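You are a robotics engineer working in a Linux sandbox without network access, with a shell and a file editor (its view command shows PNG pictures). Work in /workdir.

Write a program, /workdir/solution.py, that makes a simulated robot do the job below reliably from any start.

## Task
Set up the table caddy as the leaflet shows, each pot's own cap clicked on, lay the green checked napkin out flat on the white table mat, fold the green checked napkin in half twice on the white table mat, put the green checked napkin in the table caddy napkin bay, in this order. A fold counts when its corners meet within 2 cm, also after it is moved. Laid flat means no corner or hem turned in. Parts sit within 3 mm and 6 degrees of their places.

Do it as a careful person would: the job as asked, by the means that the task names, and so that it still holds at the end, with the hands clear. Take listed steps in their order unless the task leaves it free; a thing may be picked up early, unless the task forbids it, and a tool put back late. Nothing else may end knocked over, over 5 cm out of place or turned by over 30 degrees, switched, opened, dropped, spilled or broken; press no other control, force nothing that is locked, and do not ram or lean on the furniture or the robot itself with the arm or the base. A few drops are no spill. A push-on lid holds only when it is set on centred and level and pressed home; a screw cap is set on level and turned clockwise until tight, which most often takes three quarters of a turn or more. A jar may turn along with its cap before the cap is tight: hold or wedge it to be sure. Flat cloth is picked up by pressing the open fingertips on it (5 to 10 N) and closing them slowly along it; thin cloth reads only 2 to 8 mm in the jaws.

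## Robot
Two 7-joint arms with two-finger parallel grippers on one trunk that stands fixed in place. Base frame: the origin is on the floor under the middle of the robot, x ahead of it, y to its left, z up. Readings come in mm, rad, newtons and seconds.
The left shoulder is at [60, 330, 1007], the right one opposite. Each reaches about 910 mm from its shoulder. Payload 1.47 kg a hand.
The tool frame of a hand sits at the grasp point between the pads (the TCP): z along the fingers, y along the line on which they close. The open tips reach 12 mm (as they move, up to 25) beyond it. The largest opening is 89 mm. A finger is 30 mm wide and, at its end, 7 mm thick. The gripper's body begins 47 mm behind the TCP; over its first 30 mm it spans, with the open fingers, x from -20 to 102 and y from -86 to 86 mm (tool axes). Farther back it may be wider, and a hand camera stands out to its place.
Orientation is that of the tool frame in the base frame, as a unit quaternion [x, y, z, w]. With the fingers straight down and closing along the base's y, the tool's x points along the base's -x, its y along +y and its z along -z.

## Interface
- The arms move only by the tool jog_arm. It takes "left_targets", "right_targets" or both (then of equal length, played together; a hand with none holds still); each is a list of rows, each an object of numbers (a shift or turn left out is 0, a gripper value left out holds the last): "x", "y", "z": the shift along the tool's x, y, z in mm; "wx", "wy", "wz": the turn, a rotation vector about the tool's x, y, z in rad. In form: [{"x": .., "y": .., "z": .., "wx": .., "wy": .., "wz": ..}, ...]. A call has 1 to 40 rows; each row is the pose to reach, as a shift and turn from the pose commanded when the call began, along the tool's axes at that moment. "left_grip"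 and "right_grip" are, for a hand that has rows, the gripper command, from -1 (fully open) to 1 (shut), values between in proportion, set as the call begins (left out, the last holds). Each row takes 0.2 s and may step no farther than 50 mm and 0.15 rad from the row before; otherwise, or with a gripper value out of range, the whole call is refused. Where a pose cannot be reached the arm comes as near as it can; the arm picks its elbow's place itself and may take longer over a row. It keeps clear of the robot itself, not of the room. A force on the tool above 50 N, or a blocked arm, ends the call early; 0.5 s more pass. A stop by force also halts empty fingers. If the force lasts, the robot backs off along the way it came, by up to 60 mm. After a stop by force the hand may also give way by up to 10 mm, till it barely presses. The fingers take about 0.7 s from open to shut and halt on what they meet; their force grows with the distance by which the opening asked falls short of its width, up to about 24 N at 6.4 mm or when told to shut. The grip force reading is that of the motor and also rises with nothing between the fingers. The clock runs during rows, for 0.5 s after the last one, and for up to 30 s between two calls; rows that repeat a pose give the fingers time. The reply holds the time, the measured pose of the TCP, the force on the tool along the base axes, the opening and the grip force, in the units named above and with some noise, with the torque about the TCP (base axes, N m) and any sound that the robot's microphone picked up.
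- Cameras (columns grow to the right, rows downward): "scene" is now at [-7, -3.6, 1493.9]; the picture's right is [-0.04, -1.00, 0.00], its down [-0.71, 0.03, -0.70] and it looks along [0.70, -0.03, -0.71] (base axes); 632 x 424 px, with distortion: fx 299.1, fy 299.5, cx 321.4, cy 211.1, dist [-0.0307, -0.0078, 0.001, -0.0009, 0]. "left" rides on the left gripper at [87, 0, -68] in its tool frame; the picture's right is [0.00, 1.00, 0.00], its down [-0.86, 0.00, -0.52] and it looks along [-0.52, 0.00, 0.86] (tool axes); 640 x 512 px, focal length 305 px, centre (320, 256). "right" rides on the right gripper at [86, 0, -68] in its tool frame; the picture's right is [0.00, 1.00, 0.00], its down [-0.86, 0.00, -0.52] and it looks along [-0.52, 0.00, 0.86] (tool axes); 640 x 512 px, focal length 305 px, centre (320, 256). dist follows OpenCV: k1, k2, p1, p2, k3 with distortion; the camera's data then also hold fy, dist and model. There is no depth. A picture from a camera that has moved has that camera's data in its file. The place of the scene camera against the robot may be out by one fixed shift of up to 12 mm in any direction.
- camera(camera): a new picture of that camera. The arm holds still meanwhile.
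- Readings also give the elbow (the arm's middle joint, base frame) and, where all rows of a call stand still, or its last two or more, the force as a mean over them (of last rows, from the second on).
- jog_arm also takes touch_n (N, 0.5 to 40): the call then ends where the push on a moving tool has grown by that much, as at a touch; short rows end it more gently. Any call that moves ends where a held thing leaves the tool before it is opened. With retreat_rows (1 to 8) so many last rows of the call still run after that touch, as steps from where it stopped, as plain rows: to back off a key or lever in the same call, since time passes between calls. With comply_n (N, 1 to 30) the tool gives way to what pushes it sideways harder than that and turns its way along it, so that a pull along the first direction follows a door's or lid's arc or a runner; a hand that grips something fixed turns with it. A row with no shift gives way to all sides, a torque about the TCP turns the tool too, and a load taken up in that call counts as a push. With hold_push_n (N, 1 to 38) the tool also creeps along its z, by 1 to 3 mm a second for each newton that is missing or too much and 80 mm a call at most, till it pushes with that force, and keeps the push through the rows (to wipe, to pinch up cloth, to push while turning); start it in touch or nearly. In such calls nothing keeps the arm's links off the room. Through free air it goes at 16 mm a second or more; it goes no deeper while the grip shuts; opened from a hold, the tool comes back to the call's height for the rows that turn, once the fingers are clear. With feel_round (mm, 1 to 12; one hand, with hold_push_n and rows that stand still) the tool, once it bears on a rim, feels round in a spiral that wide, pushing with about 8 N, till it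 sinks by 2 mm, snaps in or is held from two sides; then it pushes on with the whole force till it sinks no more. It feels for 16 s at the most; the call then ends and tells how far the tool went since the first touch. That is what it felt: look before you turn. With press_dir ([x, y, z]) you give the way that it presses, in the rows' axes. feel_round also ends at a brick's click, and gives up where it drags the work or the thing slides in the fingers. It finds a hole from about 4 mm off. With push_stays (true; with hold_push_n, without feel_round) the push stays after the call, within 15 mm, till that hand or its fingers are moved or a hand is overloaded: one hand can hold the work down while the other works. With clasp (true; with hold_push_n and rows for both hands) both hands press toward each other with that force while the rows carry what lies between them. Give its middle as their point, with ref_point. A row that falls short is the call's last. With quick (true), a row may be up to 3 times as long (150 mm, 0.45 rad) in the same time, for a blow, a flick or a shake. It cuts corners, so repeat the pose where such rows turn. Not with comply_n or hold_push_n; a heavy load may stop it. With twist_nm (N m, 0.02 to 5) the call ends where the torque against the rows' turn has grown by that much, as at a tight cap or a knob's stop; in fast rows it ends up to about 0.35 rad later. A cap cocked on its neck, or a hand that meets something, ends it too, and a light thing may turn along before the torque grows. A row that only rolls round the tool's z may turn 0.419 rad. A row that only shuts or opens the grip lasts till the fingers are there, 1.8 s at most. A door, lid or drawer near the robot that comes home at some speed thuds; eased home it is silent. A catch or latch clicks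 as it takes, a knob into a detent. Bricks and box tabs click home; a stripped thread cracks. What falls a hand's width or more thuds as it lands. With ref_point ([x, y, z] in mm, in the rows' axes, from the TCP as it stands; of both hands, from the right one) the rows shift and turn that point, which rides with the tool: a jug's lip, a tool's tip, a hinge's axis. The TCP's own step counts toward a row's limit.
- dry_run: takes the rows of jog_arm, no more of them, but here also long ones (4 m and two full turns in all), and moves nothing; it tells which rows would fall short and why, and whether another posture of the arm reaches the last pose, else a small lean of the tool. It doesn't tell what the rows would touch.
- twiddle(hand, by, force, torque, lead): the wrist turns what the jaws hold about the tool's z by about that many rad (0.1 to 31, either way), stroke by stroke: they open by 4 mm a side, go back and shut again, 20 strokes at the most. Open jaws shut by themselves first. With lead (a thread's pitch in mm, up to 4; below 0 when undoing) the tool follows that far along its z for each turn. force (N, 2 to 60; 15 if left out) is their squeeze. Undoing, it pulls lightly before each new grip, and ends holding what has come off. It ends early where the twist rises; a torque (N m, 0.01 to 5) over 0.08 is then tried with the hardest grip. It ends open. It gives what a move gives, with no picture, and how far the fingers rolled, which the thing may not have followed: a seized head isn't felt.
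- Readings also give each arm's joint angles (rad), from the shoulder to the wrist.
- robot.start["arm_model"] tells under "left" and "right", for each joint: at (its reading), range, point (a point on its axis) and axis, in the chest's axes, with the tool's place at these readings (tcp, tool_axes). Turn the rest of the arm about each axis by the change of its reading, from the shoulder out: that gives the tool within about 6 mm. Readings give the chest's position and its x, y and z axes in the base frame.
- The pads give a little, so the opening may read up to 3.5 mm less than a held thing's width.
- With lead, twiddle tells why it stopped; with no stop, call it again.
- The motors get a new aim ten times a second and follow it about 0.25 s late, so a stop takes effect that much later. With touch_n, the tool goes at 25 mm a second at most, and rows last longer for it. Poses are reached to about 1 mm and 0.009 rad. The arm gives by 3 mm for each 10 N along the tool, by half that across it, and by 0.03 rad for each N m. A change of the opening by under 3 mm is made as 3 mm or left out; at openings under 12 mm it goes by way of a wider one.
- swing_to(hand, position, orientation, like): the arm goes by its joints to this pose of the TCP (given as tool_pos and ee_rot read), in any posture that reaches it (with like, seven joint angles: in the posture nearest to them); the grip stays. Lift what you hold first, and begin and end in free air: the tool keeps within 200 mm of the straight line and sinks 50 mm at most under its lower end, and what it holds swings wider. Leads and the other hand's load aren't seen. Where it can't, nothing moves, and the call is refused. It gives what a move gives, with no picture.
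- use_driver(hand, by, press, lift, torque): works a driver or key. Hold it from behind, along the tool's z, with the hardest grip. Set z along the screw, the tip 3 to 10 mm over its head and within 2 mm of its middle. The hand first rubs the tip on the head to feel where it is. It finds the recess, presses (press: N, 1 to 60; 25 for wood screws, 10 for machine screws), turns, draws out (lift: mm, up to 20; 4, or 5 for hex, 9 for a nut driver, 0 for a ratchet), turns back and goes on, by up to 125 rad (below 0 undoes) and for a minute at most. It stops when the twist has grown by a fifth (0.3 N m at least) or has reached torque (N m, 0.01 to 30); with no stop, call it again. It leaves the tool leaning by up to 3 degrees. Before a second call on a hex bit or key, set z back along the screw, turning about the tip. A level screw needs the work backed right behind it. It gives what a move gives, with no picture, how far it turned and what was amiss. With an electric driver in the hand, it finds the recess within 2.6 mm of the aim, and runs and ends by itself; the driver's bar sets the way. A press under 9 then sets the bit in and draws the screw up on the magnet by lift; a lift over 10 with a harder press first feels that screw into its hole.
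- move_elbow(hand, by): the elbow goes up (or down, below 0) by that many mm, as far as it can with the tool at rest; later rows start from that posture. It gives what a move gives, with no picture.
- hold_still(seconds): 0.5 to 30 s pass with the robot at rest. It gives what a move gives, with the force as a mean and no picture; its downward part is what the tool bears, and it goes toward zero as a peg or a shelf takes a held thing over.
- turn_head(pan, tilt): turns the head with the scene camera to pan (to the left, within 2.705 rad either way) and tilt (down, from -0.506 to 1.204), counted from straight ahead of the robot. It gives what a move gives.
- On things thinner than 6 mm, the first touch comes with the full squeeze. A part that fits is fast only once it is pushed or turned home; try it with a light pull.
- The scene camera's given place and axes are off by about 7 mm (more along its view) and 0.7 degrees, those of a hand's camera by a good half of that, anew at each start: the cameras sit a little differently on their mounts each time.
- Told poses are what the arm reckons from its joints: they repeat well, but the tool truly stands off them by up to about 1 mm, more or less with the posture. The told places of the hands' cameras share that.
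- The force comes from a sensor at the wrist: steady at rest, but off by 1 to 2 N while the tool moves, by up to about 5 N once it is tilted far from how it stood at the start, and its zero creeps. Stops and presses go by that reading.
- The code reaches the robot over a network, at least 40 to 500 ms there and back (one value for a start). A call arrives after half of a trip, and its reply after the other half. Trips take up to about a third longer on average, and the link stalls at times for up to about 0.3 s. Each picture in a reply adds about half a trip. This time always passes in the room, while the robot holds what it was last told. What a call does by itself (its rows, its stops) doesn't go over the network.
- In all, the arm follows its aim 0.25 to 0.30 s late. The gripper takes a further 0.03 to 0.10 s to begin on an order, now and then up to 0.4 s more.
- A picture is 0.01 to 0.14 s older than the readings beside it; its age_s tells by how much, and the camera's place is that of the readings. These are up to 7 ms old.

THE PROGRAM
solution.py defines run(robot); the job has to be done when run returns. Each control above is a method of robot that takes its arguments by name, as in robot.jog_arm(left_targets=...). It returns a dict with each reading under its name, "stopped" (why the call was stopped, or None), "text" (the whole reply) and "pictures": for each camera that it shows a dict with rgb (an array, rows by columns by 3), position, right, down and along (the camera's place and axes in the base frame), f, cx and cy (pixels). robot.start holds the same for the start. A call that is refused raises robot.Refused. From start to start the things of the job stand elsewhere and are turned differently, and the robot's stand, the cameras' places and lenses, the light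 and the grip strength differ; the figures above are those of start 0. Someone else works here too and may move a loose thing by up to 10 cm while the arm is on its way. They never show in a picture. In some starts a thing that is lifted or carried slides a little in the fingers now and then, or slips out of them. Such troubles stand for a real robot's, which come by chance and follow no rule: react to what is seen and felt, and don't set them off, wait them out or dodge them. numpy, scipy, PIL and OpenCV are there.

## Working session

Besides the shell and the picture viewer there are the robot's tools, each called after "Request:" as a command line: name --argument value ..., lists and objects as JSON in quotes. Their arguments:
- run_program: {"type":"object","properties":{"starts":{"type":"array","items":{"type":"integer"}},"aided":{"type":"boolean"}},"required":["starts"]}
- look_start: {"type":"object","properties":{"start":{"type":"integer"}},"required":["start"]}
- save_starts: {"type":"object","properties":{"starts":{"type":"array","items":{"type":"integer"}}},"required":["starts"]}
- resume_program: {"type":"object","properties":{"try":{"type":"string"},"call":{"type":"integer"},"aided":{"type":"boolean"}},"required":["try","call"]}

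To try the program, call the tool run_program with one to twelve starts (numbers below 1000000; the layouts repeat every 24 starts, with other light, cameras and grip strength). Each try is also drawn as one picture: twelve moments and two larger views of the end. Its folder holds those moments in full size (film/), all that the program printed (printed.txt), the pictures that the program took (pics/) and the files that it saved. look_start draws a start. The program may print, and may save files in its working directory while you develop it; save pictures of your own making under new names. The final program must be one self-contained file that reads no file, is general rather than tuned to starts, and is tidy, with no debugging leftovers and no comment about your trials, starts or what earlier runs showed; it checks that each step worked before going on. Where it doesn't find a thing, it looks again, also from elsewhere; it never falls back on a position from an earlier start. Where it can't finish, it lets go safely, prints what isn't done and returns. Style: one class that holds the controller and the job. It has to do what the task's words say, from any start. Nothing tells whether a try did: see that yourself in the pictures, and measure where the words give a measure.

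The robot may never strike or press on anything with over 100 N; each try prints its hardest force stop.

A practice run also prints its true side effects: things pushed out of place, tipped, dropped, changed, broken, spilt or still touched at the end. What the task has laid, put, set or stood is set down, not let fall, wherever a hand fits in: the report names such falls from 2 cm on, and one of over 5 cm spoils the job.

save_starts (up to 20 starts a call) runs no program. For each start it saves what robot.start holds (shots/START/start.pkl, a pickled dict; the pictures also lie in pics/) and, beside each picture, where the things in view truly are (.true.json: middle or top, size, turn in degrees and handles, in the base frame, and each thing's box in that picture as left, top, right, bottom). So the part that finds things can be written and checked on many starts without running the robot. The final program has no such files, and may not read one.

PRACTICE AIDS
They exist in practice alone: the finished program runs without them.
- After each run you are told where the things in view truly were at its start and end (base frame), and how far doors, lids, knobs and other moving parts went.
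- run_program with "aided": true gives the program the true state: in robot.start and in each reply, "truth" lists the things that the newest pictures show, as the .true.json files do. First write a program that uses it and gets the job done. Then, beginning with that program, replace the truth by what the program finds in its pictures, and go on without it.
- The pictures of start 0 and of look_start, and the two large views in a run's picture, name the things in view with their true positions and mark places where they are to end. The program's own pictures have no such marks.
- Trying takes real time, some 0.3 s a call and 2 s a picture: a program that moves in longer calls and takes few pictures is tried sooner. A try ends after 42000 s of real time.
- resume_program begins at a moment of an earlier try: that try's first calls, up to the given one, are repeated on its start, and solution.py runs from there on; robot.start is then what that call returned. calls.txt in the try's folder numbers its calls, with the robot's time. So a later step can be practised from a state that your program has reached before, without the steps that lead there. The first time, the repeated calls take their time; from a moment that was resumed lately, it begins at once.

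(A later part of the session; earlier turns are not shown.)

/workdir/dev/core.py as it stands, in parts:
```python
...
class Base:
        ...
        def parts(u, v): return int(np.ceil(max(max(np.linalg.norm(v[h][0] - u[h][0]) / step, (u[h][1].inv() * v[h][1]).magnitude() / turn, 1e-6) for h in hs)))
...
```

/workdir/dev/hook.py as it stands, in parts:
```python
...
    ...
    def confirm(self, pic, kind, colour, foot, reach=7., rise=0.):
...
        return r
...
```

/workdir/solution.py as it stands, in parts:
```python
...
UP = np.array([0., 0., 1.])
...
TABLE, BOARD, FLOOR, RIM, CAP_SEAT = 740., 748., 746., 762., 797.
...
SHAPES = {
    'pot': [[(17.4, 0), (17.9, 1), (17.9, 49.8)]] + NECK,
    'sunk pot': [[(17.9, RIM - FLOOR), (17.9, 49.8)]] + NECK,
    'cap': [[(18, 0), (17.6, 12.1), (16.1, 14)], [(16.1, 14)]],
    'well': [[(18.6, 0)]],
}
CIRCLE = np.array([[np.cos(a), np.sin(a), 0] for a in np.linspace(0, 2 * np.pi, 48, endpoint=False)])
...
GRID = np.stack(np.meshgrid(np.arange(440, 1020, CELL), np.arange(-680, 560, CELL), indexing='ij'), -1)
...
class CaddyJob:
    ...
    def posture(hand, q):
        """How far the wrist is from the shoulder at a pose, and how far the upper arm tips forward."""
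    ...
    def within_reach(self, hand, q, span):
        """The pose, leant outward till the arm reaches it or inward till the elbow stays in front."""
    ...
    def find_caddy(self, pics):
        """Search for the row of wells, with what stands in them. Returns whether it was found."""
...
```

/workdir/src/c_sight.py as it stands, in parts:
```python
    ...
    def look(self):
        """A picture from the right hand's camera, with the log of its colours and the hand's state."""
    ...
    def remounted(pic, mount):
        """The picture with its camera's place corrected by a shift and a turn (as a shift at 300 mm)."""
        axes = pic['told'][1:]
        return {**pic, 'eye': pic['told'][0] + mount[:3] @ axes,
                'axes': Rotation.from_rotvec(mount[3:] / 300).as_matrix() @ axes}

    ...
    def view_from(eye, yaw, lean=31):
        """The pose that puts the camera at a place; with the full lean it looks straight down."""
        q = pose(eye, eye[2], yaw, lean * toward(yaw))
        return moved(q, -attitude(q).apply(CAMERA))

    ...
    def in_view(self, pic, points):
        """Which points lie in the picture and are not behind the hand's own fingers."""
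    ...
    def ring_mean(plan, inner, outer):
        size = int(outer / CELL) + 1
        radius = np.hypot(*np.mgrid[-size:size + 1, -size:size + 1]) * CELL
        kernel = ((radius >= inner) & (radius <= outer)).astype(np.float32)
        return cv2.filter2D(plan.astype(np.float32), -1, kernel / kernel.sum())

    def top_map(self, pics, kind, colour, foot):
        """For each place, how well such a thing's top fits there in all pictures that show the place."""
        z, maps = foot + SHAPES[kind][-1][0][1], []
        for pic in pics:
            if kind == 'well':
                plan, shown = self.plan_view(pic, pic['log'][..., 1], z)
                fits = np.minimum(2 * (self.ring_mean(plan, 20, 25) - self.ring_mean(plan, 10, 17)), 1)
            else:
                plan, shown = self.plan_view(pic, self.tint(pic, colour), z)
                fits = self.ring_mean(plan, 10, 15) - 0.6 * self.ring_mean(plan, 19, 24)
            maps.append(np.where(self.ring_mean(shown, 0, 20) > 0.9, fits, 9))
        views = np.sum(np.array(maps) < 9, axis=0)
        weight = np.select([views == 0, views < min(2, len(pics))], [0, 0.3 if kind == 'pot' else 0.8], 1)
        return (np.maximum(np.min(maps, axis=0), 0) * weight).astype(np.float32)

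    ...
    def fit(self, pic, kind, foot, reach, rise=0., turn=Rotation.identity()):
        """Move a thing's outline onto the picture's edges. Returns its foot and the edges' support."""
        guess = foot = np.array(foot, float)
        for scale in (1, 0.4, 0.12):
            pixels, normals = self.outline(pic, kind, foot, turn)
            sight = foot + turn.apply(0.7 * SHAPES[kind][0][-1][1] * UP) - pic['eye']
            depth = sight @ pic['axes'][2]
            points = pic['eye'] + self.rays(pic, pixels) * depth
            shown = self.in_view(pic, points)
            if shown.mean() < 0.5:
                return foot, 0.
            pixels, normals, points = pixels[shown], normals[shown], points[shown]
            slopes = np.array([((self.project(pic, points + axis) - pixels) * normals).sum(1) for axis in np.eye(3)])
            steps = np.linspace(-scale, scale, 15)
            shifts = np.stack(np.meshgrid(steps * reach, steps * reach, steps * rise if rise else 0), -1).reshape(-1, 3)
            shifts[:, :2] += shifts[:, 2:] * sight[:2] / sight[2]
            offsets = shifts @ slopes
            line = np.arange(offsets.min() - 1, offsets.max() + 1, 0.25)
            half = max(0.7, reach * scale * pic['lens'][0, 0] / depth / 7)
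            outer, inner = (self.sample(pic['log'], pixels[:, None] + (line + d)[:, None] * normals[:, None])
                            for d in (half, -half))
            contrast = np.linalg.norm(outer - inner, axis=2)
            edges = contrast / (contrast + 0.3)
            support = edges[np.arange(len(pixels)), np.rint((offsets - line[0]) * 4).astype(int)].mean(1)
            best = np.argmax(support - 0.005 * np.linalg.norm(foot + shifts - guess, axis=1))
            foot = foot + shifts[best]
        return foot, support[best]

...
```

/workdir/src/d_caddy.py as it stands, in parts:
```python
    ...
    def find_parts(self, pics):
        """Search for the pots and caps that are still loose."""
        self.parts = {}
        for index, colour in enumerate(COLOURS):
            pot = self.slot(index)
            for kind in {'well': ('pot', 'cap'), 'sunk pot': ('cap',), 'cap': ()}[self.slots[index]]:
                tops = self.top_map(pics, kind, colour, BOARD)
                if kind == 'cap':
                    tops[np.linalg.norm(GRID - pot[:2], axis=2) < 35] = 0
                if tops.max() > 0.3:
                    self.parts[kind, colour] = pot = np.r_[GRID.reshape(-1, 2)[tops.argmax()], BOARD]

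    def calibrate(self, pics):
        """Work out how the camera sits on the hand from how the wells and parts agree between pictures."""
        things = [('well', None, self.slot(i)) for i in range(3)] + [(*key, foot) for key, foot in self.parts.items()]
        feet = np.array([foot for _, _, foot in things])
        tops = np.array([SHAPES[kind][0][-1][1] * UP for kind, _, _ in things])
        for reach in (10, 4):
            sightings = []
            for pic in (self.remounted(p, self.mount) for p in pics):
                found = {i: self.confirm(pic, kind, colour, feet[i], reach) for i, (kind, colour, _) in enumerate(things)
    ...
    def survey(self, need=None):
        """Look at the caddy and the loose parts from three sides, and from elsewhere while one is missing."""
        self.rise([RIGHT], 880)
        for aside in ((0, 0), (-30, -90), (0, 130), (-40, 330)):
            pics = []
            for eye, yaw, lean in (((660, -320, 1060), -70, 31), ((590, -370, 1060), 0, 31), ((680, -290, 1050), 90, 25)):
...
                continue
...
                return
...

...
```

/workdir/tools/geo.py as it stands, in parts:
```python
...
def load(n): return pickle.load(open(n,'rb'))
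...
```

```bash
                self.move({RIGHT: [self.view_from(moved(np.array(eye, float), aside), yaw, lean)]},
                          None if self.carried else WIDE)
                pics.append(self.look())
            if not self.find_caddy(pics) and (need is None or self.caddy is None):
                continue
            self.find_parts(pics)
            if not self.mount.any():
                self.calibrate(pics)
                pics = [self.remounted(pic, self.mount) for pic in pics]
                self.find_caddy(pics)
                self.find_parts(pics)
            if need is None or need in self.parts:
                return
        raise RuntimeError('the %s was not found' % (' '.join(need[::-1]) if need else 'caddy'))

    # ------------------------------------------------------------------ pots and caps

    def grip_pose(self, point, goal, turn):
        """The least tilted pose that grips a round part at a point and, turned, also reaches its goal."""
        for tilt in range(0, 36, 2):
            for swerve in (0, -15, 15, -30, -45, -60):
                yaw = self.board_yaw + swerve
                ends = [pose(p, p[2], a, tilt * toward(a)) for p, a in ((point, yaw), (goal, yaw + turn))]
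                if all(self.posture(RIGHT, raised(q, dz))[0] < 618 for q in ends for dz in (0, 90)):
                    return ends[0]
        raise RuntimeError('a part is out of reach')

    def wanted_turn(self, pic=None, colour=None, foot=None, usual=None):
        """How far a part is to be turned: from the board's way to the caddy's, a cap with its holes in line."""
        usual = self.caddy[1] + 90 - self.board_yaw if usual is None else usual
        if pic is None:
            return usual
        holes = self.caddy[1] - 90 - self.hole_heading(pic, colour, foot)
        return usual + wrap(holes - usual, 360 / CAP_HOLES[colour][0])

    def held_foot(self):
        tcp, turn = self.frame(RIGHT)
        return tcp + turn.apply(self.carried[0])

    def carrying_pose(self, foot, turn=0.):
        """The pose that brings the held part's foot to a place, turned about the vertical."""
        q = self.at(RIGHT)
        q = pose(foot, foot[2], q[3] + turn, np.linalg.norm(q[4:]) * toward(heading(q[4:]) + turn))
        return moved(q, attitude(q).apply(TIP * UP - self.carried[0]))

    def check_held(self):
        if not 30 < self.width(RIGHT) < 40:
            raise RuntimeError('the part is not in the fingers')

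    def pick_part(self, kind, colour):
        """Grip a loose pot or cap. Returns how far it is to be turned."""
        if (kind, colour) not in self.parts:
            self.survey((kind, colour))
        foot = self.parts.pop((kind, colour))
        hold = (27 if kind == 'pot' else 2) * UP
        goal = self.slot(COLOURS.index(colour), 'sunk pot' if kind == 'pot' else 'cap') + hold
        turn = self.wanted_turn()
        q = self.grip_pose(foot + hold, goal, turn)
        hover = pose(q, foot[2] + (100 if kind == 'pot' else 75), q[3], q[4:])
        self.rise([RIGHT], 850)
        self.move({RIGHT: [pose(q, max(hover[2], 850), q[3], q[4:]), hover]}, 58, span=None)
        pic = self.look()
        foot = self.confirm(pic, kind, colour, foot, 8, 12)
        if foot is None:
            raise RuntimeError(f'the {colour} {kind} is not where it was seen')
        level = min((TABLE, BOARD, RIM), key=lambda z: abs(z - foot[2]))
        if abs(level - foot[2]) < 5:
            foot = pic['eye'] + (foot - pic['eye']) * (level - pic['eye'][2]) / (foot[2] - pic['eye'][2])
            foot = self.fit(pic, kind, foot, 3)[0]
        if kind == 'cap':
            turn = self.wanted_turn(pic, colour, foot)
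        q = self.grip_pose(foot + hold, goal, turn)
        q = raised(q, 0 if kind == 'pot' else 13 * np.sin(np.radians(np.linalg.norm(q[4:]))))
        self.move({RIGHT: [raised(q, 45 if kind == 'pot' else 24)]}, step=30, span=None)
        if kind == 'pot':
            blocked = self.shift({RIGHT: q[:3] - self.at(RIGHT)[:3]}, 8, touch_n=5)
        else:
            self.shift({RIGHT: q[:3] - self.at(RIGHT)[:3] - (8 if foot[2] < RIM + 5 else 0) * UP}, 12, touch_n=3)
            blocked = self.at(RIGHT)[2] > q[2] + 5
            if foot[2] < RIM + 5:
                self.shift({RIGHT: 3.5 * UP})
        if blocked:
            raise RuntimeError(f'the fingers met something above the {colour} {kind}')
        self.grip(RIGHT, 0)
        self.check_held()
        tcp, tool = self.frame(RIGHT)
        self.carried = (tool.inv().apply(foot - tcp) * [1, 0, 1], foot)
        return turn

    def carry(self, foot, turn, low):
        """Take the held part to a place, at the low height where no pot stands in the way."""
        start = self.held_foot()
        way = np.linspace(start[:2], foot[:2], 30)
        pots = [xy for (kind, _), xy in self.parts.items() if kind == 'pot']
        pots += [self.slot(i) for i in range(3) if self.slots[i] != 'well']
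        z = 826 if any(gap(p, pot) < 50 for p in way for pot in pots) else low
        self.move({RIGHT: [self.carrying_pose(np.r_[start[:2], max(z, start[2])]),
                           self.carrying_pose(np.r_[foot[:2], z], turn)]}, step=35, span=None)
        self.check_held()

    def seat_part(self, kind, colour, turn):
        """Put the held pot in its well, or the held cap on its pot, and let go."""
        index = COLOURS.index(colour)
        rim, seat, push = (RIM, FLOOR, 6) if kind == 'pot' else (FLOOR + 60, CAP_SEAT + 1, 13)
        yaw = self.at(RIGHT)[3] + turn - self.caddy[1]
        for _ in range(4):
            aim = yaw + self.caddy[1]
            self.carry(self.slot(index)[:2] - 34 * toward(aim), aim - self.at(RIGHT)[3], rim + 20)
            pic = self.look()
            target = self.confirm(pic, self.slots[index], colour, self.slot(index), 9)
            if target is None:
                self.survey()
                self.move({RIGHT: [pose(self.slot(index), 900, aim, np.linalg.norm(self.carried[2]) * toward(aim))]}, span=None)
                continue
            self.track_caddy(pic, 1)
            foot, support = self.fit(pic, kind, self.held_foot(), 6, 9)
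            if support > 0.25:
                tcp, tool = self.frame(RIGHT)
                self.carried = (tool.inv().apply(foot - tcp), *self.carried[1:])
            turn = self.wanted_turn(pic, colour, foot, 0.) if kind == 'cap' else 0.
            self.move({RIGHT: [self.carrying_pose(np.r_[target[:2], z], turn) for z in (foot[2], rim + 4)]}, step=25, span=None)
            self.shift({RIGHT: np.r_[target[:2], seat - 4] - self.held_foot()}, 9, touch_n=push)
            if self.held_foot()[2] > seat + 4:
                self.shift({RIGHT: 0 * UP}, 2, hold_push_n=max(push, 10), press_dir=self.press_down(RIGHT), feel_round=4)
            self.check_held()
            if self.held_foot()[2] < seat + 4:
                self.grip(RIGHT, 52)
                self.carried = None
                return
        raise RuntimeError(f'the {colour} {kind} did not go into its place')

    def put_pot(self, colour):
        index = COLOURS.index(colour)
        self.seat_part('pot', colour, self.pick_part('pot', colour))
        self.rise([RIGHT], 850)
        if self.confirm(self.look(), 'sunk pot', colour, self.slot(index, 'sunk pot'), 6) is None:
            raise RuntimeError(f'the {colour} pot is not standing in its well')
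        self.slots[index] = 'sunk pot'

    def put_cap(self, colour):
        """Set a cap on its pot, turn its holes in line and press it till it clicks."""
        index = COLOURS.index(colour)
        turn = self.pick_part('cap', colour)
        self.heard_snap = False
        self.seat_part('cap', colour, turn)
        q = self.at(RIGHT)
        for tries_left in (2, 1, 0):
            self.rise([RIGHT], 860)
            pic = self.look()
            foot = self.confirm(pic, 'cap', colour, self.slot(index, 'cap') + UP, 6)
            if foot is None:
                raise RuntimeError(f'the {colour} cap is not sitting on its pot')
            turn = self.wanted_turn(pic, colour, foot, 0.)
            if abs(turn) < 3.5 or not tries_left:
                break
            self.move({RIGHT: [pose(foot, q[2] + dz, q[3], q[4:]) for dz in (30, 0)]}, step=25, span=None)
            self.grip(RIGHT, 0)
            q = pose(foot, q[2], q[3] + turn, np.linalg.norm(q[4:]) * toward(heading(q[4:]) + turn))
            self.move({RIGHT: [q]}, span=None)
            self.grip(RIGHT, 52)
        self.move({RIGHT: [pose(foot, foot[2] + dz, q[3]) for dz in (45, 19)]}, 0, step=25, span=625, wait=2)
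        for force in (30, 40, 40):
            self.shift({RIGHT: -24 * UP}, 14, touch_n=force)
            pressed = self.at(RIGHT)[2] < CAP_SEAT + 18
            if self.heard_snap:
                break
        self.rise([RIGHT], 860)
        if not (self.heard_snap and pressed):
            self.parts['cap', colour] = foot
            raise RuntimeError(f'the {colour} cap did not click on')
        self.slots[index] = 'cap'
E
python3 - <<'E'
p='/workdir/src/d_caddy.py'; s=open(p).read()
s=s.replace("self.carried = (tool.inv().apply(foot - tcp) * [1, 0, 1], foot)","self.carried = (tool.inv().apply(foot - tcp) * [1, 0, 1], q)")
s=s.replace("np.linalg.norm(self.carried[2]) * toward(aim)","np.linalg.norm(self.carried[1][4:]) * toward(aim)")
s=s.replace("self.carried = (tool.inv().apply(foot - tcp), *self.carried[1:])","self.carried = (tool.inv().apply(foot - tcp), self.carried[1])")
open(p,'w').write(s)
E
cat > src/z_job.py <<'E'

    # ------------------------------------------------------------------ the job

    def let_go(self):
        """Set down what the hands hold and take them clear."""
        if self.carried and self.width(RIGHT) > 30:
            taken = self.carried[1]
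            self.rise([RIGHT], 860)
            self.move({RIGHT: [pose(taken, 860, taken[3], taken[4:]), raised(taken, 18)]}, span=None)
            self.shift({RIGHT: -30 * UP}, 8, touch_n=4)
        self.carried = None
        self.grip(RIGHT, 58)
        self.rise(HANDS, 880)

    def attempt(self, step, tries, *args):
        """Do a step, starting it over from a new look if it goes wrong."""
        for tries_left in reversed(range(tries)):
            try:
                return step(*args)
            except RuntimeError as trouble:
                print('Trouble:', trouble)
                self.let_go()
                if not tries_left:
                    raise

    def set_up_caddy(self):
        self.swing(LEFT, pose((680, 390), 900, 0))
        self.swing(RIGHT, self.view_from((660, -320, 1060), -70))
        self.attempt(self.survey, 2)
        if ('pot', 'white') in self.parts and ('pot', 'green') in self.parts:
            self.board_yaw = np.clip(heading(self.parts['pot', 'green'] - self.parts['pot', 'white']), -25, 25)
        for step in (self.put_pot, self.put_cap):
            for colour in COLOURS:
                self.attempt(step, 5, colour)

    def run(self):
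        steps = [('set up the caddy', self.set_up_caddy)]
        for done, (_, step) in enumerate(steps):
            try:
                step()
            except RuntimeError:
                print('Not done:', ', '.join(name for name, _ in steps[done:]))
                return
        print('Done.')


def run(robot):
    CaddyJob(robot).run()
E
cat > dev/hook.py <<'E'


# ---- development only
import pickle, sys, builtins, traceback
np.set_printoptions(precision=1, suppress=True, linewidth=200, legacy='1.25')
LOG = open('log.txt', 'w')
def log(*a): LOG.write(' '.join(map(str, a)) + '\n'); LOG.flush()
def print(*a): log('>>>', *a); builtins.print(*a)
def chain():
    f, out = sys._getframe(2), []
    while f:
        if f.f_code.co_name not in ('call', 'jog', 'attempt', 'run', 'look', '<module>') and isinstance(f.f_locals.get('self'), CaddyJob): out.append(f.f_code.co_name)
        f = f.f_back
    return out
class Dev(CaddyJob):
    n = 0; calls = 0; truth = {}; tag = None
    def call(self, name, **a):
        r = super().call(name, **a); self.calls += 1; S = self.state
        self.truth = {**self.truth, **{t['name']: t for t in r.get('truth') or []}}
        notes = [l[:110] for l in r['text'].split('\n') if l != 'taken' and 'as much as was asked' not in l and not l.startswith(('time', 'left_', 'right_', 'chest', 'head', 'left joints', 'right joints', 'stops so', 'hardest press', 'the force on the tool changed'))]
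        if name != 'camera':
            hs = [h for h in HANDS if h + '_targets' in a or a.get('hand') == h]
            log(f"#{self.calls} t={S['time']:.0f} {'<'.join(chain()[:2])}", *[f"{h[0]}{self.at(h).round().astype(int).tolist()} w={self.width(h)} Fz={S[h+'_force'][2]}".replace(', ', ',') for h in hs], *['! ' + l for l in notes])
            if S['left_elbow'][1] > 385 and S['time'] > 6: log('   ! ELBOW', S['left_elbow'], S['left_joint angles'])
        return r
    def look(self):
        pic = super().look(); self.n += 1; name = self.tag or chain()[0]; self.tag = None
        pickle.dump({'pic': self.state['pictures'][RIGHT], 'truth': self.state.get('truth'), 'mount': self.mount, 'read': {k: v for k, v in self.state.items() if k not in ('pictures', 'truth', 'text', 'arm_model')}}, open(f'p{self.n:02d}_{name}.pkl', 'wb'))
        t = [t for t in self.state.get('truth') or [] if 'napkin' in t['name'] and 'own_corners' in t]
        log(f'   look p{self.n:02d}_{name} after #{self.calls}')
        if t and self.slots == ['cap'] * 3: log('   napkin', name, t[0]['own_corners'], t[0]['lies_open'], t[0]['top_z'])
        return pic
    def confirm(self, pic, kind, colour, foot, reach=7., rise=0.):
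        r = super().confirm(pic, kind, colour, foot, reach, rise)
        if chain()[0] not in ('calibrate', 'track_caddy'): log('   confirm', kind, colour, np.array(foot), '->', r, round(float(self.fit(pic, kind, foot, reach, rise)[1]), 2))
        return r
    def calibrate(self, pics): super().calibrate(pics); log('   mount', self.mount)
    def find_parts(self, pics): super().find_parts(pics); log('   caddy', self.caddy, {k[1][0] + k[0]: v[:2] for k, v in self.parts.items()})
    def wanted_turn(self, *a):
        r = super().wanted_turn(*a)
        if a: log('   turn', round(r, 1))
        return r
def run(robot):
    job = Dev(robot)
    try: main(job)
    except Exception: log(traceback.format_exc()); builtins.print('CRASH', traceback.format_exc()[-400:])
def main(job): job.run()
E
cat > tools/build.sh <<'E'
# build.sh [final | extra dev files...]
cd /workdir
if [ "$1" = final ]; then cat src/*.py > solution.py; else cat src/*.py dev/hook.py "$@" > solution.py; fi
python3 -m py_compile solution.py && wc -l solution.py
E
bash tools/build.sh
cat > /tmp/u.py <<'E'
import sys,os,glob,pickle,re,time,numpy as np,runpy
os.chdir('/tmp'); G=runpy.run_path('/workdir/solution.py'); J=G['CaddyJob']
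class R:
    Refused=Exception; start={}
    def camera(s,camera): return {'text':'','pictures':{'right':s.D['pic']},**s.D['read']}
def pic(j,f): j.robot.D=pickle.load(open(f,'rb')); return j.look()
for d in sorted(glob.glob('/workdir/runs/015_*')):
    j=J(R()); t=time.time(); pics=[pic(j,glob.glob(d+f'/p*_{n}.pkl')[0]) for n in 'ABC']; T={t['name']:t for t in j.robot.D['truth']}
    ok=j.find_caddy(pics); j.find_parts(pics); j.calibrate(pics); pics=[j.remounted(p,j.mount) for p in pics]; j.find_caddy(pics); j.find_parts(pics)
    N=dict(zip([(k,c) for k in ('pot','cap') for c in G['COLOURS']],('salt cellar','pepper pot','toothpick pot','white pot cap','red pot cap','green pot cap')))
    print(d[-7:],ok,j.mount,round(j.caddy[1]-90-T['wooden table caddy']['yaw'],1),[round(G['gap'](j.parts[k],T[n]['centre'])) if k in j.parts and n in T else None for k,n in N.items()],round(time.time()-t,1),end=' ')
    for i,(k,n) in enumerate(N.items()):
        p=pic(j,glob.glob(d+f'/p*_pick{i}.pkl')[0]); t=[t for t in j.robot.D['truth'] if t['name']==n][0]; f=j.confirm(p,*k,np.r_[t['centre'][:2],748],8,12); print(None if f is None else round(f[2]-748,1),end=' ')
    print()
E
python3 /tmp/u.py
```

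```text
726 solution.py
_start0 True [ 2.2  1.9  0.1 -1.2  1.1 -3.2] 0.4 [5, 2, 2, 0, 2, 0] 3.5 0.8 0.4 0.7 3.8 3.0 2.5 
_start1 True [-1.   1.7  5.3  1.3 -0.1  0.4] -0.5 [1, 2, 3, 2, 5, 4] 3.4 0.5 0.0 0.2 2.2 1.2 0.9 
start16 True [ 0.3 -1.6  3.8  0.3  0.8 -0.2] 0.2 [1, 2, 3, 2, 4, 3] 3.6 0.6 -0.4 -0.2 3.1 1.5 1.1 
_start2 True [ 1.5  1.2 -2.9 -0.9 -0.   1.8] -0.3 [2, 2, 2, 1, 3, 3] 3.4 0.3 -0.2 0.2 2.8 1.0 0.9 
_start3 True [-2.  -2.2 -0.3  3.  -1.3 -1. ] -0.6 [395, 0, 1, 2, 4, 2] 3.6 0.5 0.2 -0.4 2.3 1.6 1.4 
_start4 True [ 3.5 -3.6  2.6 -0.3  0.9 -1. ] 0.4 [2, 3, 2, 3, 4, 2] 3.4 0.8 0.2 0.7 3.1 1.1 2.4 
_start7 True [  0.6  -1.2 -10.4   1.2  -0.3   0.7] -0.3 [1, 2, 1, 1, 4, 2] 3.6 0.0 -0.3 0.0 2.3 1.2 0.7 
_start9 True [ 3.6  1.2  2.6 -0.3  0.1 -1.3] -0.2 [3, 1, 1, 1, 2, 1] 3.3 0.3 0.2 0.2 3.5 1.5 1.3 
```

```bash
cd /workdir && python3 - <<'E'
p='/workdir/src/d_caddy.py'; s=open(p).read()
old=s[s.index("                if kind == 'cap':\n                    tops[np"):s.index("    def calibrate")]
new='''                tops[np.linalg.norm(GRID - pot[:2], axis=2) < 35] = 0
                best = 0
                for _ in range(5):
                    likeness, foot = tops.max(), np.r_[GRID.reshape(-1, 2)[tops.argmax()], BOARD]
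                    tops[np.linalg.norm(GRID - foot[:2], axis=2) < 25] = 0
                    if likeness > 0.25:
                        likeness *= sum(self.confirm(pic, kind, colour, foot, 10) is not None for pic in pics)
                        if likeness > best:
                            best, self.parts[kind, colour] = likeness, foot
                pot = self.parts.get((kind, colour), pot)

'''
s=s.replace(old,new); open(p,'w').write(s)
p='/workdir/dev/hook.py'; s=open(p).read(); s=s.replace("('calibrate', 'track_caddy')","('calibrate', 'track_caddy', 'find_parts')"); open(p,'w').write(s)
E
bash tools/build.sh; python3 /tmp/u.py
```

```text
732 solution.py
_start0 True [ 2.2  1.9  0.1 -1.2  1.1 -3.2] 0.4 [5, 2, 2, 0, 2, 0] 4.3 0.8 0.4 0.7 3.8 3.0 2.5 
_start1 True [-1.   1.7  5.3  1.3 -0.1  0.4] -0.5 [1, 2, 3, 2, 5, 4] 4.2 0.5 0.0 0.2 2.2 1.2 0.9 
start16 True [ 0.3 -1.6  3.8  0.3  0.8 -0.2] 0.2 [1, 2, 3, 2, 4, 3] 4.3 0.6 -0.4 -0.2 3.1 1.5 1.1 
_start2 True [ 1.2  1.4 -2.5 -0.8 -0.4  1.5] -0.2 [2, 2, 2, 1, 3, 3] 4.3 0.3 -0.4 0.3 2.5 0.8 1.3 
_start3 True [-1.8 -1.5 -0.4  2.3 -1.2 -1.1] -0.6 [8, 0, 1, 3, 4, 2] 4.3 0.8 0.4 -0.6 2.7 1.1 1.6 
_start4 True [ 3.5 -3.6  2.6 -0.3  0.9 -1. ] 0.4 [2, 3, 2, 3, 4, 2] 4.2 0.8 0.2 0.7 3.1 1.1 2.4 
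_start7 True [  0.2  -1.6 -10.4   1.5  -0.8   1. ] -0.3 [1, 2, 1, 1, 4, 2] 4.4 -0.2 -0.5 -0.2 1.7 0.8 0.7 
_start9 True [ 3.6  1.2  2.6 -0.3  0.1 -1.3] -0.2 [3, 1, 1, 1, 2, 1] 4.2 0.3 0.2 0.2 3.5 1.5 1.3 
```

```bash
cd /workdir && python3 - <<'E'
p='/workdir/src/d_caddy.py'; s=open(p).read()
old=s[s.index("                    if likeness > 0.25:"):s.index("                pot = self.parts.get((kind, colour), pot)")]
new='''                    feet = [self.confirm(pic, kind, colour, foot, 10) for pic in pics if likeness > 0.25]
                    feet = [foot for foot in feet if foot is not None]
                    if likeness * len(feet) > best:
                        best, self.parts[kind, colour] = likeness * len(feet), np.median(feet, axis=0)
'''
s=s.replace(old,new); open(p,'w').write(s)
E
bash tools/build.sh; python3 /tmp/u.py | cut -c1-90
```

```text
732 solution.py
_start0 True [ 2.1  2.3  0.3 -1.5  0.9 -3.5] 0.3 [1, 1, 2, 1, 1, 0] 4.2 1.0 0.0 1.3 4.3 2.
_start1 True [-0.3  1.7  5.   1.3  0.8  0.5] -0.3 [1, 1, 1, 1, 1, 1] 4.0 0.5 0.1 0.4 2.0 1
start16 True [ 0.1 -1.7  3.9  0.4  0.6 -0.2] 0.1 [1, 1, 1, 1, 1, 0] 4.2 0.2 0.2 -0.4 2.4 1
_start2 True [ 1.4  0.9 -2.6 -0.5 -0.2  1.8] -0.4 [1, 1, 1, 0, 1, 1] 4.2 -0.1 -0.4 0.2 2.2
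_start3 True [-1.  -1.9 -0.   2.8 -0.3 -0.8] -0.6 [1, 1, 1, 1, 1, 1] 4.6 0.5 0.4 -0.9 2.3 
_start4 True [ 3.4 -3.6  2.9 -0.3  0.7 -0.9] 0.3 [1, 1, 1, 1, 1, 2] 4.4 1.2 0.2 0.9 3.2 2.
_start7 True [  0.5  -2.  -10.5   1.8  -0.4   1.2] -0.2 [1, 1, 0, 1, 0, 0] 4.5 -0.2 -0.5 -
_start9 True [ 3.6  1.5  2.6 -0.5  0.1 -1.3] -0.2 [1, 1, 2, 2, 2, 1] 4.3 0.8 0.2 0.2 3.5 1
```

Request:
run_program --starts '[4,7,16,19]' --aided true

```text
start 4: the program ran to its end; ended at 14 s after 8 calls; force stops 0; side effects: none; picture: runs/016_start4/film.png
truly, at the start (base frame, mm): wooden table caddy middle [713.0, -215.0, 756.0], turned -83.0 degrees; salt cellar middle [606.0, -400.0, 778.0], turned 166.0 degrees; pepper pot middle [673.0, -417.0, 778.0], turned 166.0 degrees; toothpick pot middle [741.0, -434.0, 778.0], turned 166.0 degrees; white pot cap middle [656.0, -485.0, 755.0], turned 166.0 degrees; red pot cap middle [724.0, -502.0, 755.0], turned 166.0 degrees; green pot cap middle [589.0, -468.0, 755.0], turned 166.0 degrees; green checked napkin middle [688.0, 350.0, 759.0], its own corners [[692.0, 364.0, 741.0], [604.0, 409.0, 741.0], [657.0, 300.0, 741.0], [834.0, 322.0, 741.0]], 25% lying open; white table mat top [735.0, 79.0, 740.0], turned -90.0 degrees; table caddy napkin bay top [746.0, -210.0, 746.0], turned -83.0 degrees
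truly, at the end (base frame, mm): wooden table caddy middle [713.0, -215.0, 756.0], turned -83.0 degrees; salt cellar middle [606.0, -400.0, 778.0], turned 166.0 degrees; pepper pot middle [673.0, -417.0, 778.0], turned 166.0 degrees; toothpick pot middle [741.0, -434.0, 778.0], turned 166.0 degrees; white pot cap middle [656.0, -485.0, 755.0], turned 166.0 degrees; red pot cap middle [724.0, -502.0, 755.0], turned 166.0 degrees; green pot cap middle [589.0, -468.0, 755.0], turned 166.0 degrees; green checked napkin middle [688.0, 350.0, 759.0], its own corners [[692.0, 364.0, 741.0], [604.0, 409.0, 741.0], [657.0, 300.0, 741.0], [834.0, 322.0, 741.0]], 25% lying open; white table mat top [735.0, 79.0, 740.0], turned -90.0 degrees; table caddy napkin bay top [746.0, -210.0, 746.0], turned -83.0 degrees; little grey board middle [665.0, -451.0, 744.0], turned -104.0 degrees; table caddy leaflet middle [1021.0, -103.0, 873.0], turned -100.0 degrees
CRASH 215:Assertion failed) CV_IS_MAT(_src) && CV_IS_MAT(_dst) && (_src->rows == 1 || _src->cols == 1) && (_dst->rows == 1 || _dst->cols == 1) && _src->cols + _src->rows - 1 == _dst->rows + _dst->cols - 1 && (CV_MAT_TYPE(_src->type) == CV_32FC2 || CV_MAT_TYPE(_src->type) == CV_64FC2) && (CV_MAT_TYPE(_dst->type) == CV_32FC2 || CV_MAT_TYPE(_dst->type) == CV_64FC2) in function 'cvUndistortPointsInternal'

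start 7: the program ran to its end; ended at 13 s after 8 calls; force stops 0; side effects: none; picture: runs/016_start7/film.png
truly, at the start (base frame, mm): wooden table caddy middle [702.0, -218.0, 756.0], turned -71.0 degrees; salt cellar middle [603.0, -422.0, 778.0], turned -176.0 degrees; pepper pot middle [673.0, -418.0, 778.0], turned -176.0 degrees; toothpick pot middle [743.0, -413.0, 778.0], turned -176.0 degrees; white pot cap middle [678.0, -487.0, 755.0], turned -176.0 degrees; red pot cap middle [748.0, -483.0, 755.0], turned -176.0 degrees; green pot cap middle [608.0, -492.0, 755.0], turned -176.0 degrees; green checked napkin middle [688.0, 350.0, 759.0], its own corners [[692.0, 364.0, 741.0], [604.0, 409.0, 741.0], [657.0, 300.0, 741.0], [834.0, 322.0, 741.0]], 25% lying open; white table mat top [735.0, 79.0, 740.0], turned -90.0 degrees; table caddy napkin bay top [733.0, -208.0, 746.0], turned -71.0 degrees
truly, at the end (base frame, mm): wooden table caddy middle [702.0, -218.0, 756.0], turned -71.0 degrees; salt cellar middle [603.0, -422.0, 778.0], turned -176.0 degrees; pepper pot middle [673.0, -418.0, 778.0], turned -176.0 degrees; toothpick pot middle [743.0, -413.0, 778.0], turned -176.0 degrees; white pot cap middle [678.0, -487.0, 755.0], turned -176.0 degrees; red pot cap middle [748.0, -483.0, 755.0], turned -176.0 degrees; green pot cap middle [608.0, -492.0, 755.0], turned -176.0 degrees; green checked napkin middle [688.0, 350.0, 759.0], its own corners [[692.0, 364.0, 741.0], [604.0, 409.0, 741.0], [657.0, 300.0, 741.0], [834.0, 322.0, 741.0]], 25% lying open; white table mat top [735.0, 79.0, 740.0], turned -90.0 degrees; table caddy napkin bay top [733.0, -208.0, 746.0], turned -71.0 degrees; little grey board middle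 [675.0, -452.0, 744.0], turned -86.0 degrees; table caddy leaflet middle [1036.0, -120.0, 873.0], turned -98.0 degrees
CRASH 215:Assertion failed) CV_IS_MAT(_src) && CV_IS_MAT(_dst) && (_src->rows == 1 || _src->cols == 1) && (_dst->rows == 1 || _dst->cols == 1) && _src->cols + _src->rows - 1 == _dst->rows + _dst->cols - 1 && (CV_MAT_TYPE(_src->type) == CV_32FC2 || CV_MAT_TYPE(_src->type) == CV_64FC2) && (CV_MAT_TYPE(_dst->type) == CV_32FC2 || CV_MAT_TYPE(_dst->type) == CV_64FC2) in function 'cvUndistortPointsInternal'

start 16: the program ran to its end; ended at 13 s after 8 calls; force stops 0; side effects: none; picture: runs/016_start16/film.png
truly, at the start (base frame, mm): wooden table caddy middle [732.0, -216.0, 756.0], turned -102.0 degrees; salt cellar middle [637.0, -404.0, 778.0], turned 163.0 degrees; pepper pot middle [704.0, -425.0, 778.0], turned 163.0 degrees; toothpick pot middle [771.0, -446.0, 778.0], turned 163.0 degrees; white pot cap middle [683.0, -492.0, 755.0], turned 163.0 degrees; red pot cap middle [750.0, -513.0, 755.0], turned 163.0 degrees; green pot cap middle [616.0, -471.0, 755.0], turned 163.0 degrees; green checked napkin middle [688.0, 350.0, 759.0], its own corners [[692.0, 364.0, 741.0], [604.0, 409.0, 741.0], [657.0, 300.0, 741.0], [834.0, 322.0, 741.0]], 25% lying open; white table mat top [735.0, 79.0, 740.0], turned -90.0 degrees; table caddy napkin bay top [764.0, -223.0, 746.0], turned -102.0 degrees
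truly, at the end (base frame, mm): wooden table caddy middle [732.0, -216.0, 756.0], turned -102.0 degrees; salt cellar middle [637.0, -404.0, 778.0], turned 163.0 degrees; pepper pot middle [704.0, -425.0, 778.0], turned 163.0 degrees; toothpick pot middle [771.0, -446.0, 778.0], turned 163.0 degrees; white pot cap middle [683.0, -492.0, 755.0], turned 163.0 degrees; red pot cap middle [750.0, -513.0, 755.0], turned 163.0 degrees; green pot cap middle [616.0, -471.0, 755.0], turned 163.0 degrees; green checked napkin middle [688.0, 350.0, 759.0], its own corners [[692.0, 364.0, 741.0], [604.0, 409.0, 741.0], [657.0, 300.0, 741.0], [834.0, 322.0, 741.0]], 25% lying open; white table mat top [735.0, 79.0, 740.0], turned -90.0 degrees; table caddy napkin bay top [764.0, -223.0, 746.0], turned -102.0 degrees; little grey board middle [694.0, -459.0, 744.0], turned -107.0 degrees
CRASH 215:Assertion failed) CV_IS_MAT(_src) && CV_IS_MAT(_dst) && (_src->rows == 1 || _src->cols == 1) && (_dst->rows == 1 || _dst->cols == 1) && _src->cols + _src->rows - 1 == _dst->rows + _dst->cols - 1 && (CV_MAT_TYPE(_src->type) == CV_32FC2 || CV_MAT_TYPE(_src->type) == CV_64FC2) && (CV_MAT_TYPE(_dst->type) == CV_32FC2 || CV_MAT_TYPE(_dst->type) == CV_64FC2) in function 'cvUndistortPointsInternal'

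start 19: the program ran to its end; ended at 17 s after 8 calls; force stops 0; side effects: none; picture: runs/016_start19/film.png
truly, at the start (base frame, mm): wooden table caddy middle [696.0, -233.0, 756.0], turned -105.0 degrees; salt cellar middle [605.0, -418.0, 778.0], turned 180.0 degrees; pepper pot middle [675.0, -418.0, 778.0], turned 180.0 degrees; toothpick pot middle [745.0, -418.0, 778.0], turned 180.0 degrees; white pot cap middle [675.0, -488.0, 755.0], turned -180.0 degrees; red pot cap middle [745.0, -488.0, 755.0], turned -180.0 degrees; green pot cap middle [605.0, -488.0, 755.0], turned -180.0 degrees; green checked napkin middle [688.0, 351.0, 759.0], its own corners [[692.0, 364.0, 741.0], [603.0, 409.0, 741.0], [656.0, 300.0, 741.0], [834.0, 322.0, 741.0]], 25% lying open; white table mat top [735.0, 79.0, 740.0], turned -90.0 degrees; table caddy napkin bay top [727.0, -242.0, 746.0], turned -105.0 degrees; little grey board middle [675.0, -453.0, 744.0], turned -90.0 degrees
truly, at the end (base frame, mm): wooden table caddy middle [696.0, -233.0, 756.0], turned -105.0 degrees; salt cellar middle [605.0, -418.0, 778.0], turned 180.0 degrees; pepper pot middle [675.0, -418.0, 778.0], turned 180.0 degrees; toothpick pot middle [745.0, -418.0, 778.0], turned 180.0 degrees; white pot cap middle [675.0, -488.0, 755.0], turned -180.0 degrees; red pot cap middle [745.0, -488.0, 755.0], turned -180.0 degrees; green pot cap middle [605.0, -488.0, 755.0], turned -180.0 degrees; green checked napkin middle [688.0, 351.0, 759.0], its own corners [[692.0, 364.0, 741.0], [603.0, 409.0, 741.0], [656.0, 300.0, 741.0], [834.0, 322.0, 741.0]], 25% lying open; white table mat top [735.0, 79.0, 740.0], turned -90.0 degrees; table caddy napkin bay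 top [727.0, -242.0, 746.0], turned -105.0 degrees; little grey board middle [675.0, -453.0, 744.0], turned -90.0 degrees; table caddy leaflet middle [1048.0, -133.0, 873.0], turned -84.0 degrees
CRASH 215:Assertion failed) CV_IS_MAT(_src) && CV_IS_MAT(_dst) && (_src->rows == 1 || _src->cols == 1) && (_dst->rows == 1 || _dst->cols == 1) && _src->cols + _src->rows - 1 == _dst->rows + _dst->cols - 1 && (CV_MAT_TYPE(_src->type) == CV_32FC2 || CV_MAT_TYPE(_src->type) == CV_64FC2) && (CV_MAT_TYPE(_dst->type) == CV_32FC2 || CV_MAT_TYPE(_dst->type) == CV_64FC2) in function 'cvUndistortPointsInternal'
```

```bash
cd /workdir && python3 - <<'E'
p='/workdir/src/c_sight.py'; s=open(p).read()
s=s.replace("""        for scale in (1, 0.4, 0.12):
            pixels, normals""","""        for scale in (1, 0.4, 0.12):
            if not self.in_view(pic, foot + turn.apply(SHAPES[kind][-1][0][1] * UP + 12 * CIRCLE)).any():
                return foot, 0.
            pixels, normals""")
open(p,'w').write(s)
p='/workdir/dev/hook.py'; s=open(p).read(); s=s.replace("traceback.format_exc()[-400:]","traceback.format_exc()[-60:]"); open(p,'w').write(s)
E
bash tools/build.sh; cat > /tmp/v.py <<'E'
import sys,os,glob,pickle,re,time,numpy as np,runpy
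os.chdir('/tmp'); G=runpy.run_path('/workdir/solution.py'); J=G['CaddyJob']
class R:
    Refused=Exception; start={}
    def camera(s,camera): return {'text':'','pictures':{'right':s.D['pic']},**s.D['read']}
def pic(j,f): j.robot.D=pickle.load(open(f,'rb')); return j.look()
for d in sorted(glob.glob('/workdir/runs/016_*')):
    j=J(R()); t=time.time(); pics=[pic(j,f) for f in sorted(glob.glob(d+'/p0[123]_*.pkl'))]; T={t['name']:t for t in j.robot.D['truth']}
    ok=j.find_caddy(pics); j.find_parts(pics); j.calibrate(pics); pics=[j.remounted(p,j.mount) for p in pics]; j.find_caddy(pics); j.find_parts(pics)
    N=dict(zip([(k,c) for k in ('pot','cap') for c in G['COLOURS']],('salt cellar','pepper pot','toothpick pot','white pot cap','red pot cap','green pot cap')))
    print(d[-7:],ok,j.mount,round(j.caddy[1]-90-T['wooden table caddy']['yaw'],1),[round(G['gap'](j.parts[k],T[n]['centre'])) if k in j.parts and n in T else None for k,n in N.items()],round(time.time()-t,1))
E
python3 /tmp/v.py; python3 tools/multi.py 16_16_19 3 0.7 raw 1 2 3
```

```text
734 solution.py
start16 True [-0.9 -0.8  2.  -0.2  0.2 -0.4] -0.1 [2, 64, 2, 2, 2, 2] 4.9
start19 True [ 2.4  1.3  2.3  0.  -0.5 -0.8] -0.6 [1, 71, 2, 2, 2, 2] 5.1
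_start4 True [ 1.4 -1.7  2.3 -1.5 -1.2 -1.5] 0.2 [2, 67, 1, 0, 0, 2] 5.4
_start7 True [ -0.7  -0.3 -11.9  -0.   -1.4   0.9] -0.3 [1, 73, 135, 1, 1, 155] 5.6
```

View /workdir/view/a.png

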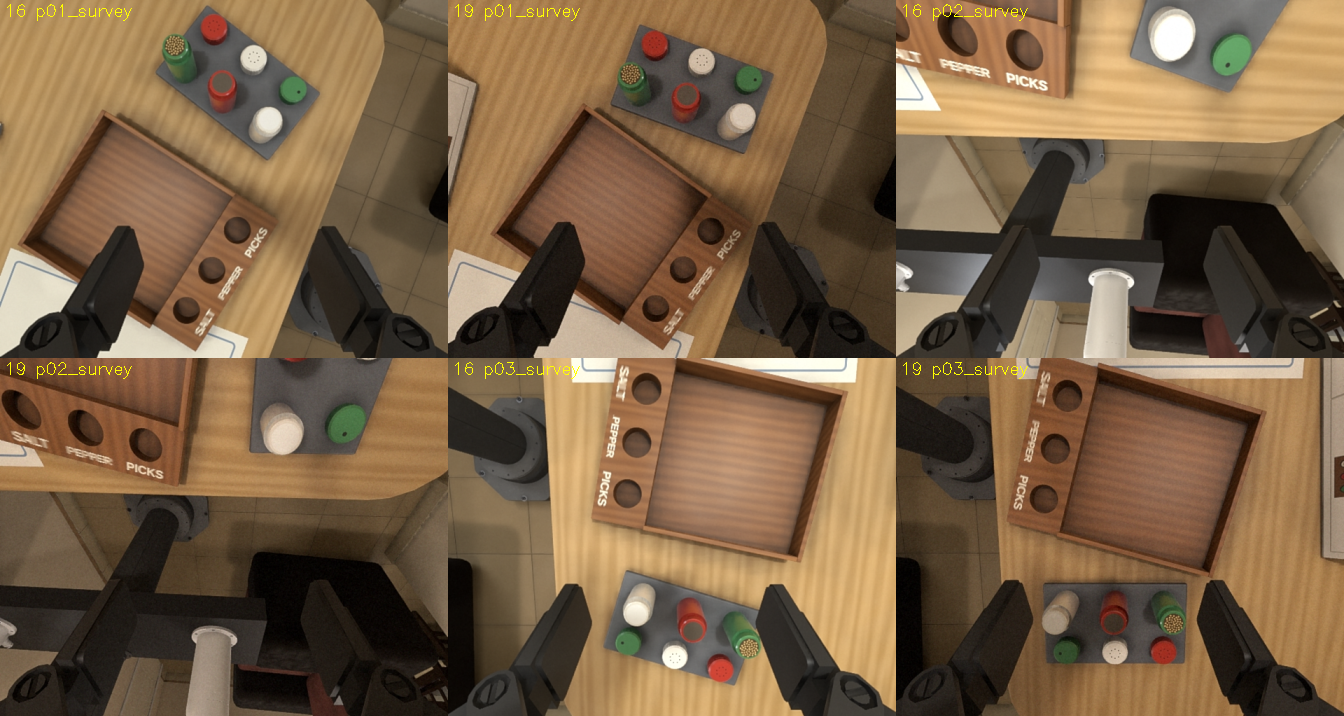

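```bash
cd /workdir && python3 - <<'E'
p='/workdir/src/c_sight.py'; s=open(p).read()
s=s.replace("""                fits = self.ring_mean(plan, 10, 15) - 0.6 * self.ring_mean(plan, 19, 24)
            maps.append(np.where(self.ring_mean(shown, 0, 20) > 0.9, fits, 9))""","""                filled = cv2.morphologyEx(plan, cv2.MORPH_CLOSE, np.ones((13, 13)))
                fits = self.ring_mean(filled, 0, 14) - 0.7 * self.ring_mean(plan, 19, 24)
            maps.append(np.where(self.ring_mean(shown, 0, 18) > 0.8, fits, 9))""")
open(p,'w').write(s)
p='/workdir/src/d_caddy.py'; s=open(p).read()
s=s.replace("((590, -370, 1060), 0, 31), ((680, -290, 1050), 90, 25)","((700, -450, 1040), 0, 22), ((680, -280, 1060), 90, 25)").replace("((0, 0), (-30, -90), (0, 130), (-40, 330))","((0, 0), (30, -90), (0, 130), (-40, 330))")
open(p,'w').write(s)
E
bash tools/build.sh; python3 /tmp/v.py;  python3 /tmp/u.py | cut -c1-90; cd /tmp; python3 - <<'E'
import runpy,numpy as np
G=runpy.run_path('/workdir/solution.py'); J=G['CaddyJob']; j=J.__new__(J)
for aside in ((0, 0), (30, -90), (0, 130), (-40, 330)):
  for eye, yaw, lean in (((660, -320, 1060), -70, 31), ((700, -450, 1040), 0, 22), ((680, -280, 1060), 90, 25)):
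    q=j.view_from(G['moved'](np.array(eye,float),aside),yaw,lean); print(q,np.round(j.posture('right',q)),(j.within_reach('right',q,605)-q)[4:])
E
```

```text
735 solution.py
start16 True [-1.  -0.8  2.  -0.2  0.1 -0.4] -0.0 [2, 64, 2, 2, 2, 2] 6.2
start19 True [ 2.9  1.   2.4  0.2 -0.1 -0.6] -0.4 [2, 71, 2, 2, 2, 2] 6.0
_start4 True [ 1.9 -3.   2.3 -0.3 -0.7 -1.2] 0.2 [81, 67, 1, 99, 96, 2] 5.7
_start7 True [ -0.6  -0.3 -11.9  -0.1  -1.3   0.9] -0.3 [1, 73, 1, 1, 96, 0] 6.0
_start0 True [ 1.8  2.   0.5 -1.3  0.6 -3.5] 0.3 [1, 1, 2, 1, 1, 0] 5.4 0.8 -0.2 0.9 3.6 2
_start1 True [-0.5  1.5  5.2  1.4  0.5  0.3] -0.4 [1, 1, 1, 1, 1, 1] 5.6 0.1 -0.3 0.2 2.8 
start16 True [-0.2 -1.5  3.8  0.2  0.2 -0.2] 0.1 [1, 1, 1, 1, 1, 0] 5.5 0.5 0.2 0.0 3.1 1.
_start2 True [ 1.5  1.1 -2.6 -0.7 -0.2  1.5] -0.3 [1, 1, 1, 0, 1, 1] 5.4 0.3 0.2 0.2 1.8 0
_start3 True [-1.1 -2.  -0.   2.9 -0.3 -0.8] -0.6 [1, 1, 1, 1, 1, 1] 5.4 0.5 -0.2 -0.6 2.3
_start4 True [ 3.3 -4.1  2.8  0.2  0.7 -0.8] 0.4 [1, 1, 1, 1, 1, 2] 5.2 0.6 0.2 1.1 3.1 1.
_start7 True [  0.7  -1.2 -10.5   1.1  -0.2   1.2] -0.2 [1, 1, 0, 0, 1, 0] 5.5 0.0 -0.5 0.
_start9 True [ 3.7  1.4  2.6 -0.4  0.2 -1.2] -0.2 [1, 1, 2, 2, 2, 1] 5.5 0.5 0.2 0.4 3.5 1
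[ 651.  -295.3  936.8  -70.    10.6  -29.1] [517.  32.] [0. 0.]
[ 654.7 -450.   922.5    0.    22.     0. ] [458.  22.] [-6.9  1.4]
[ 680.  -319.1  940.3   90.     0.    25. ] [582.  43.] [0. 0.]
[ 681.  -385.3  936.8  -70.    10.6  -29.1] [525.  34.] [0. 0.]
[ 684.7 -540.   922.5    0.    22.     0. ] [512.  32.] [0. 0.]
[ 710.  -409.1  940.3   90.     0.    25. ] [631.  58.] [ 5.5 -0.7]
[ 651.  -165.3  936.8  -70.    10.6  -29.1] [567.  42.] [0. 0.]
[ 654.7 -320.   922.5    0.    22.     0. ] [445.  20.] [-11.   -0.2]
[ 680.  -189.1  940.3   90.     0.    25. ] [572.  42.] [0. 0.]
[611.   34.7 936.8 -70.   10.6 -29.1] [656.  75.] [9.2 6.1]
[ 614.7 -120.   922.5    0.    22.     0. ] [451.  21.] [-8.9 -3.4]
[640.   10.9 940.3  90.    0.   25. ] [572.  42.] [0. 0.]
```

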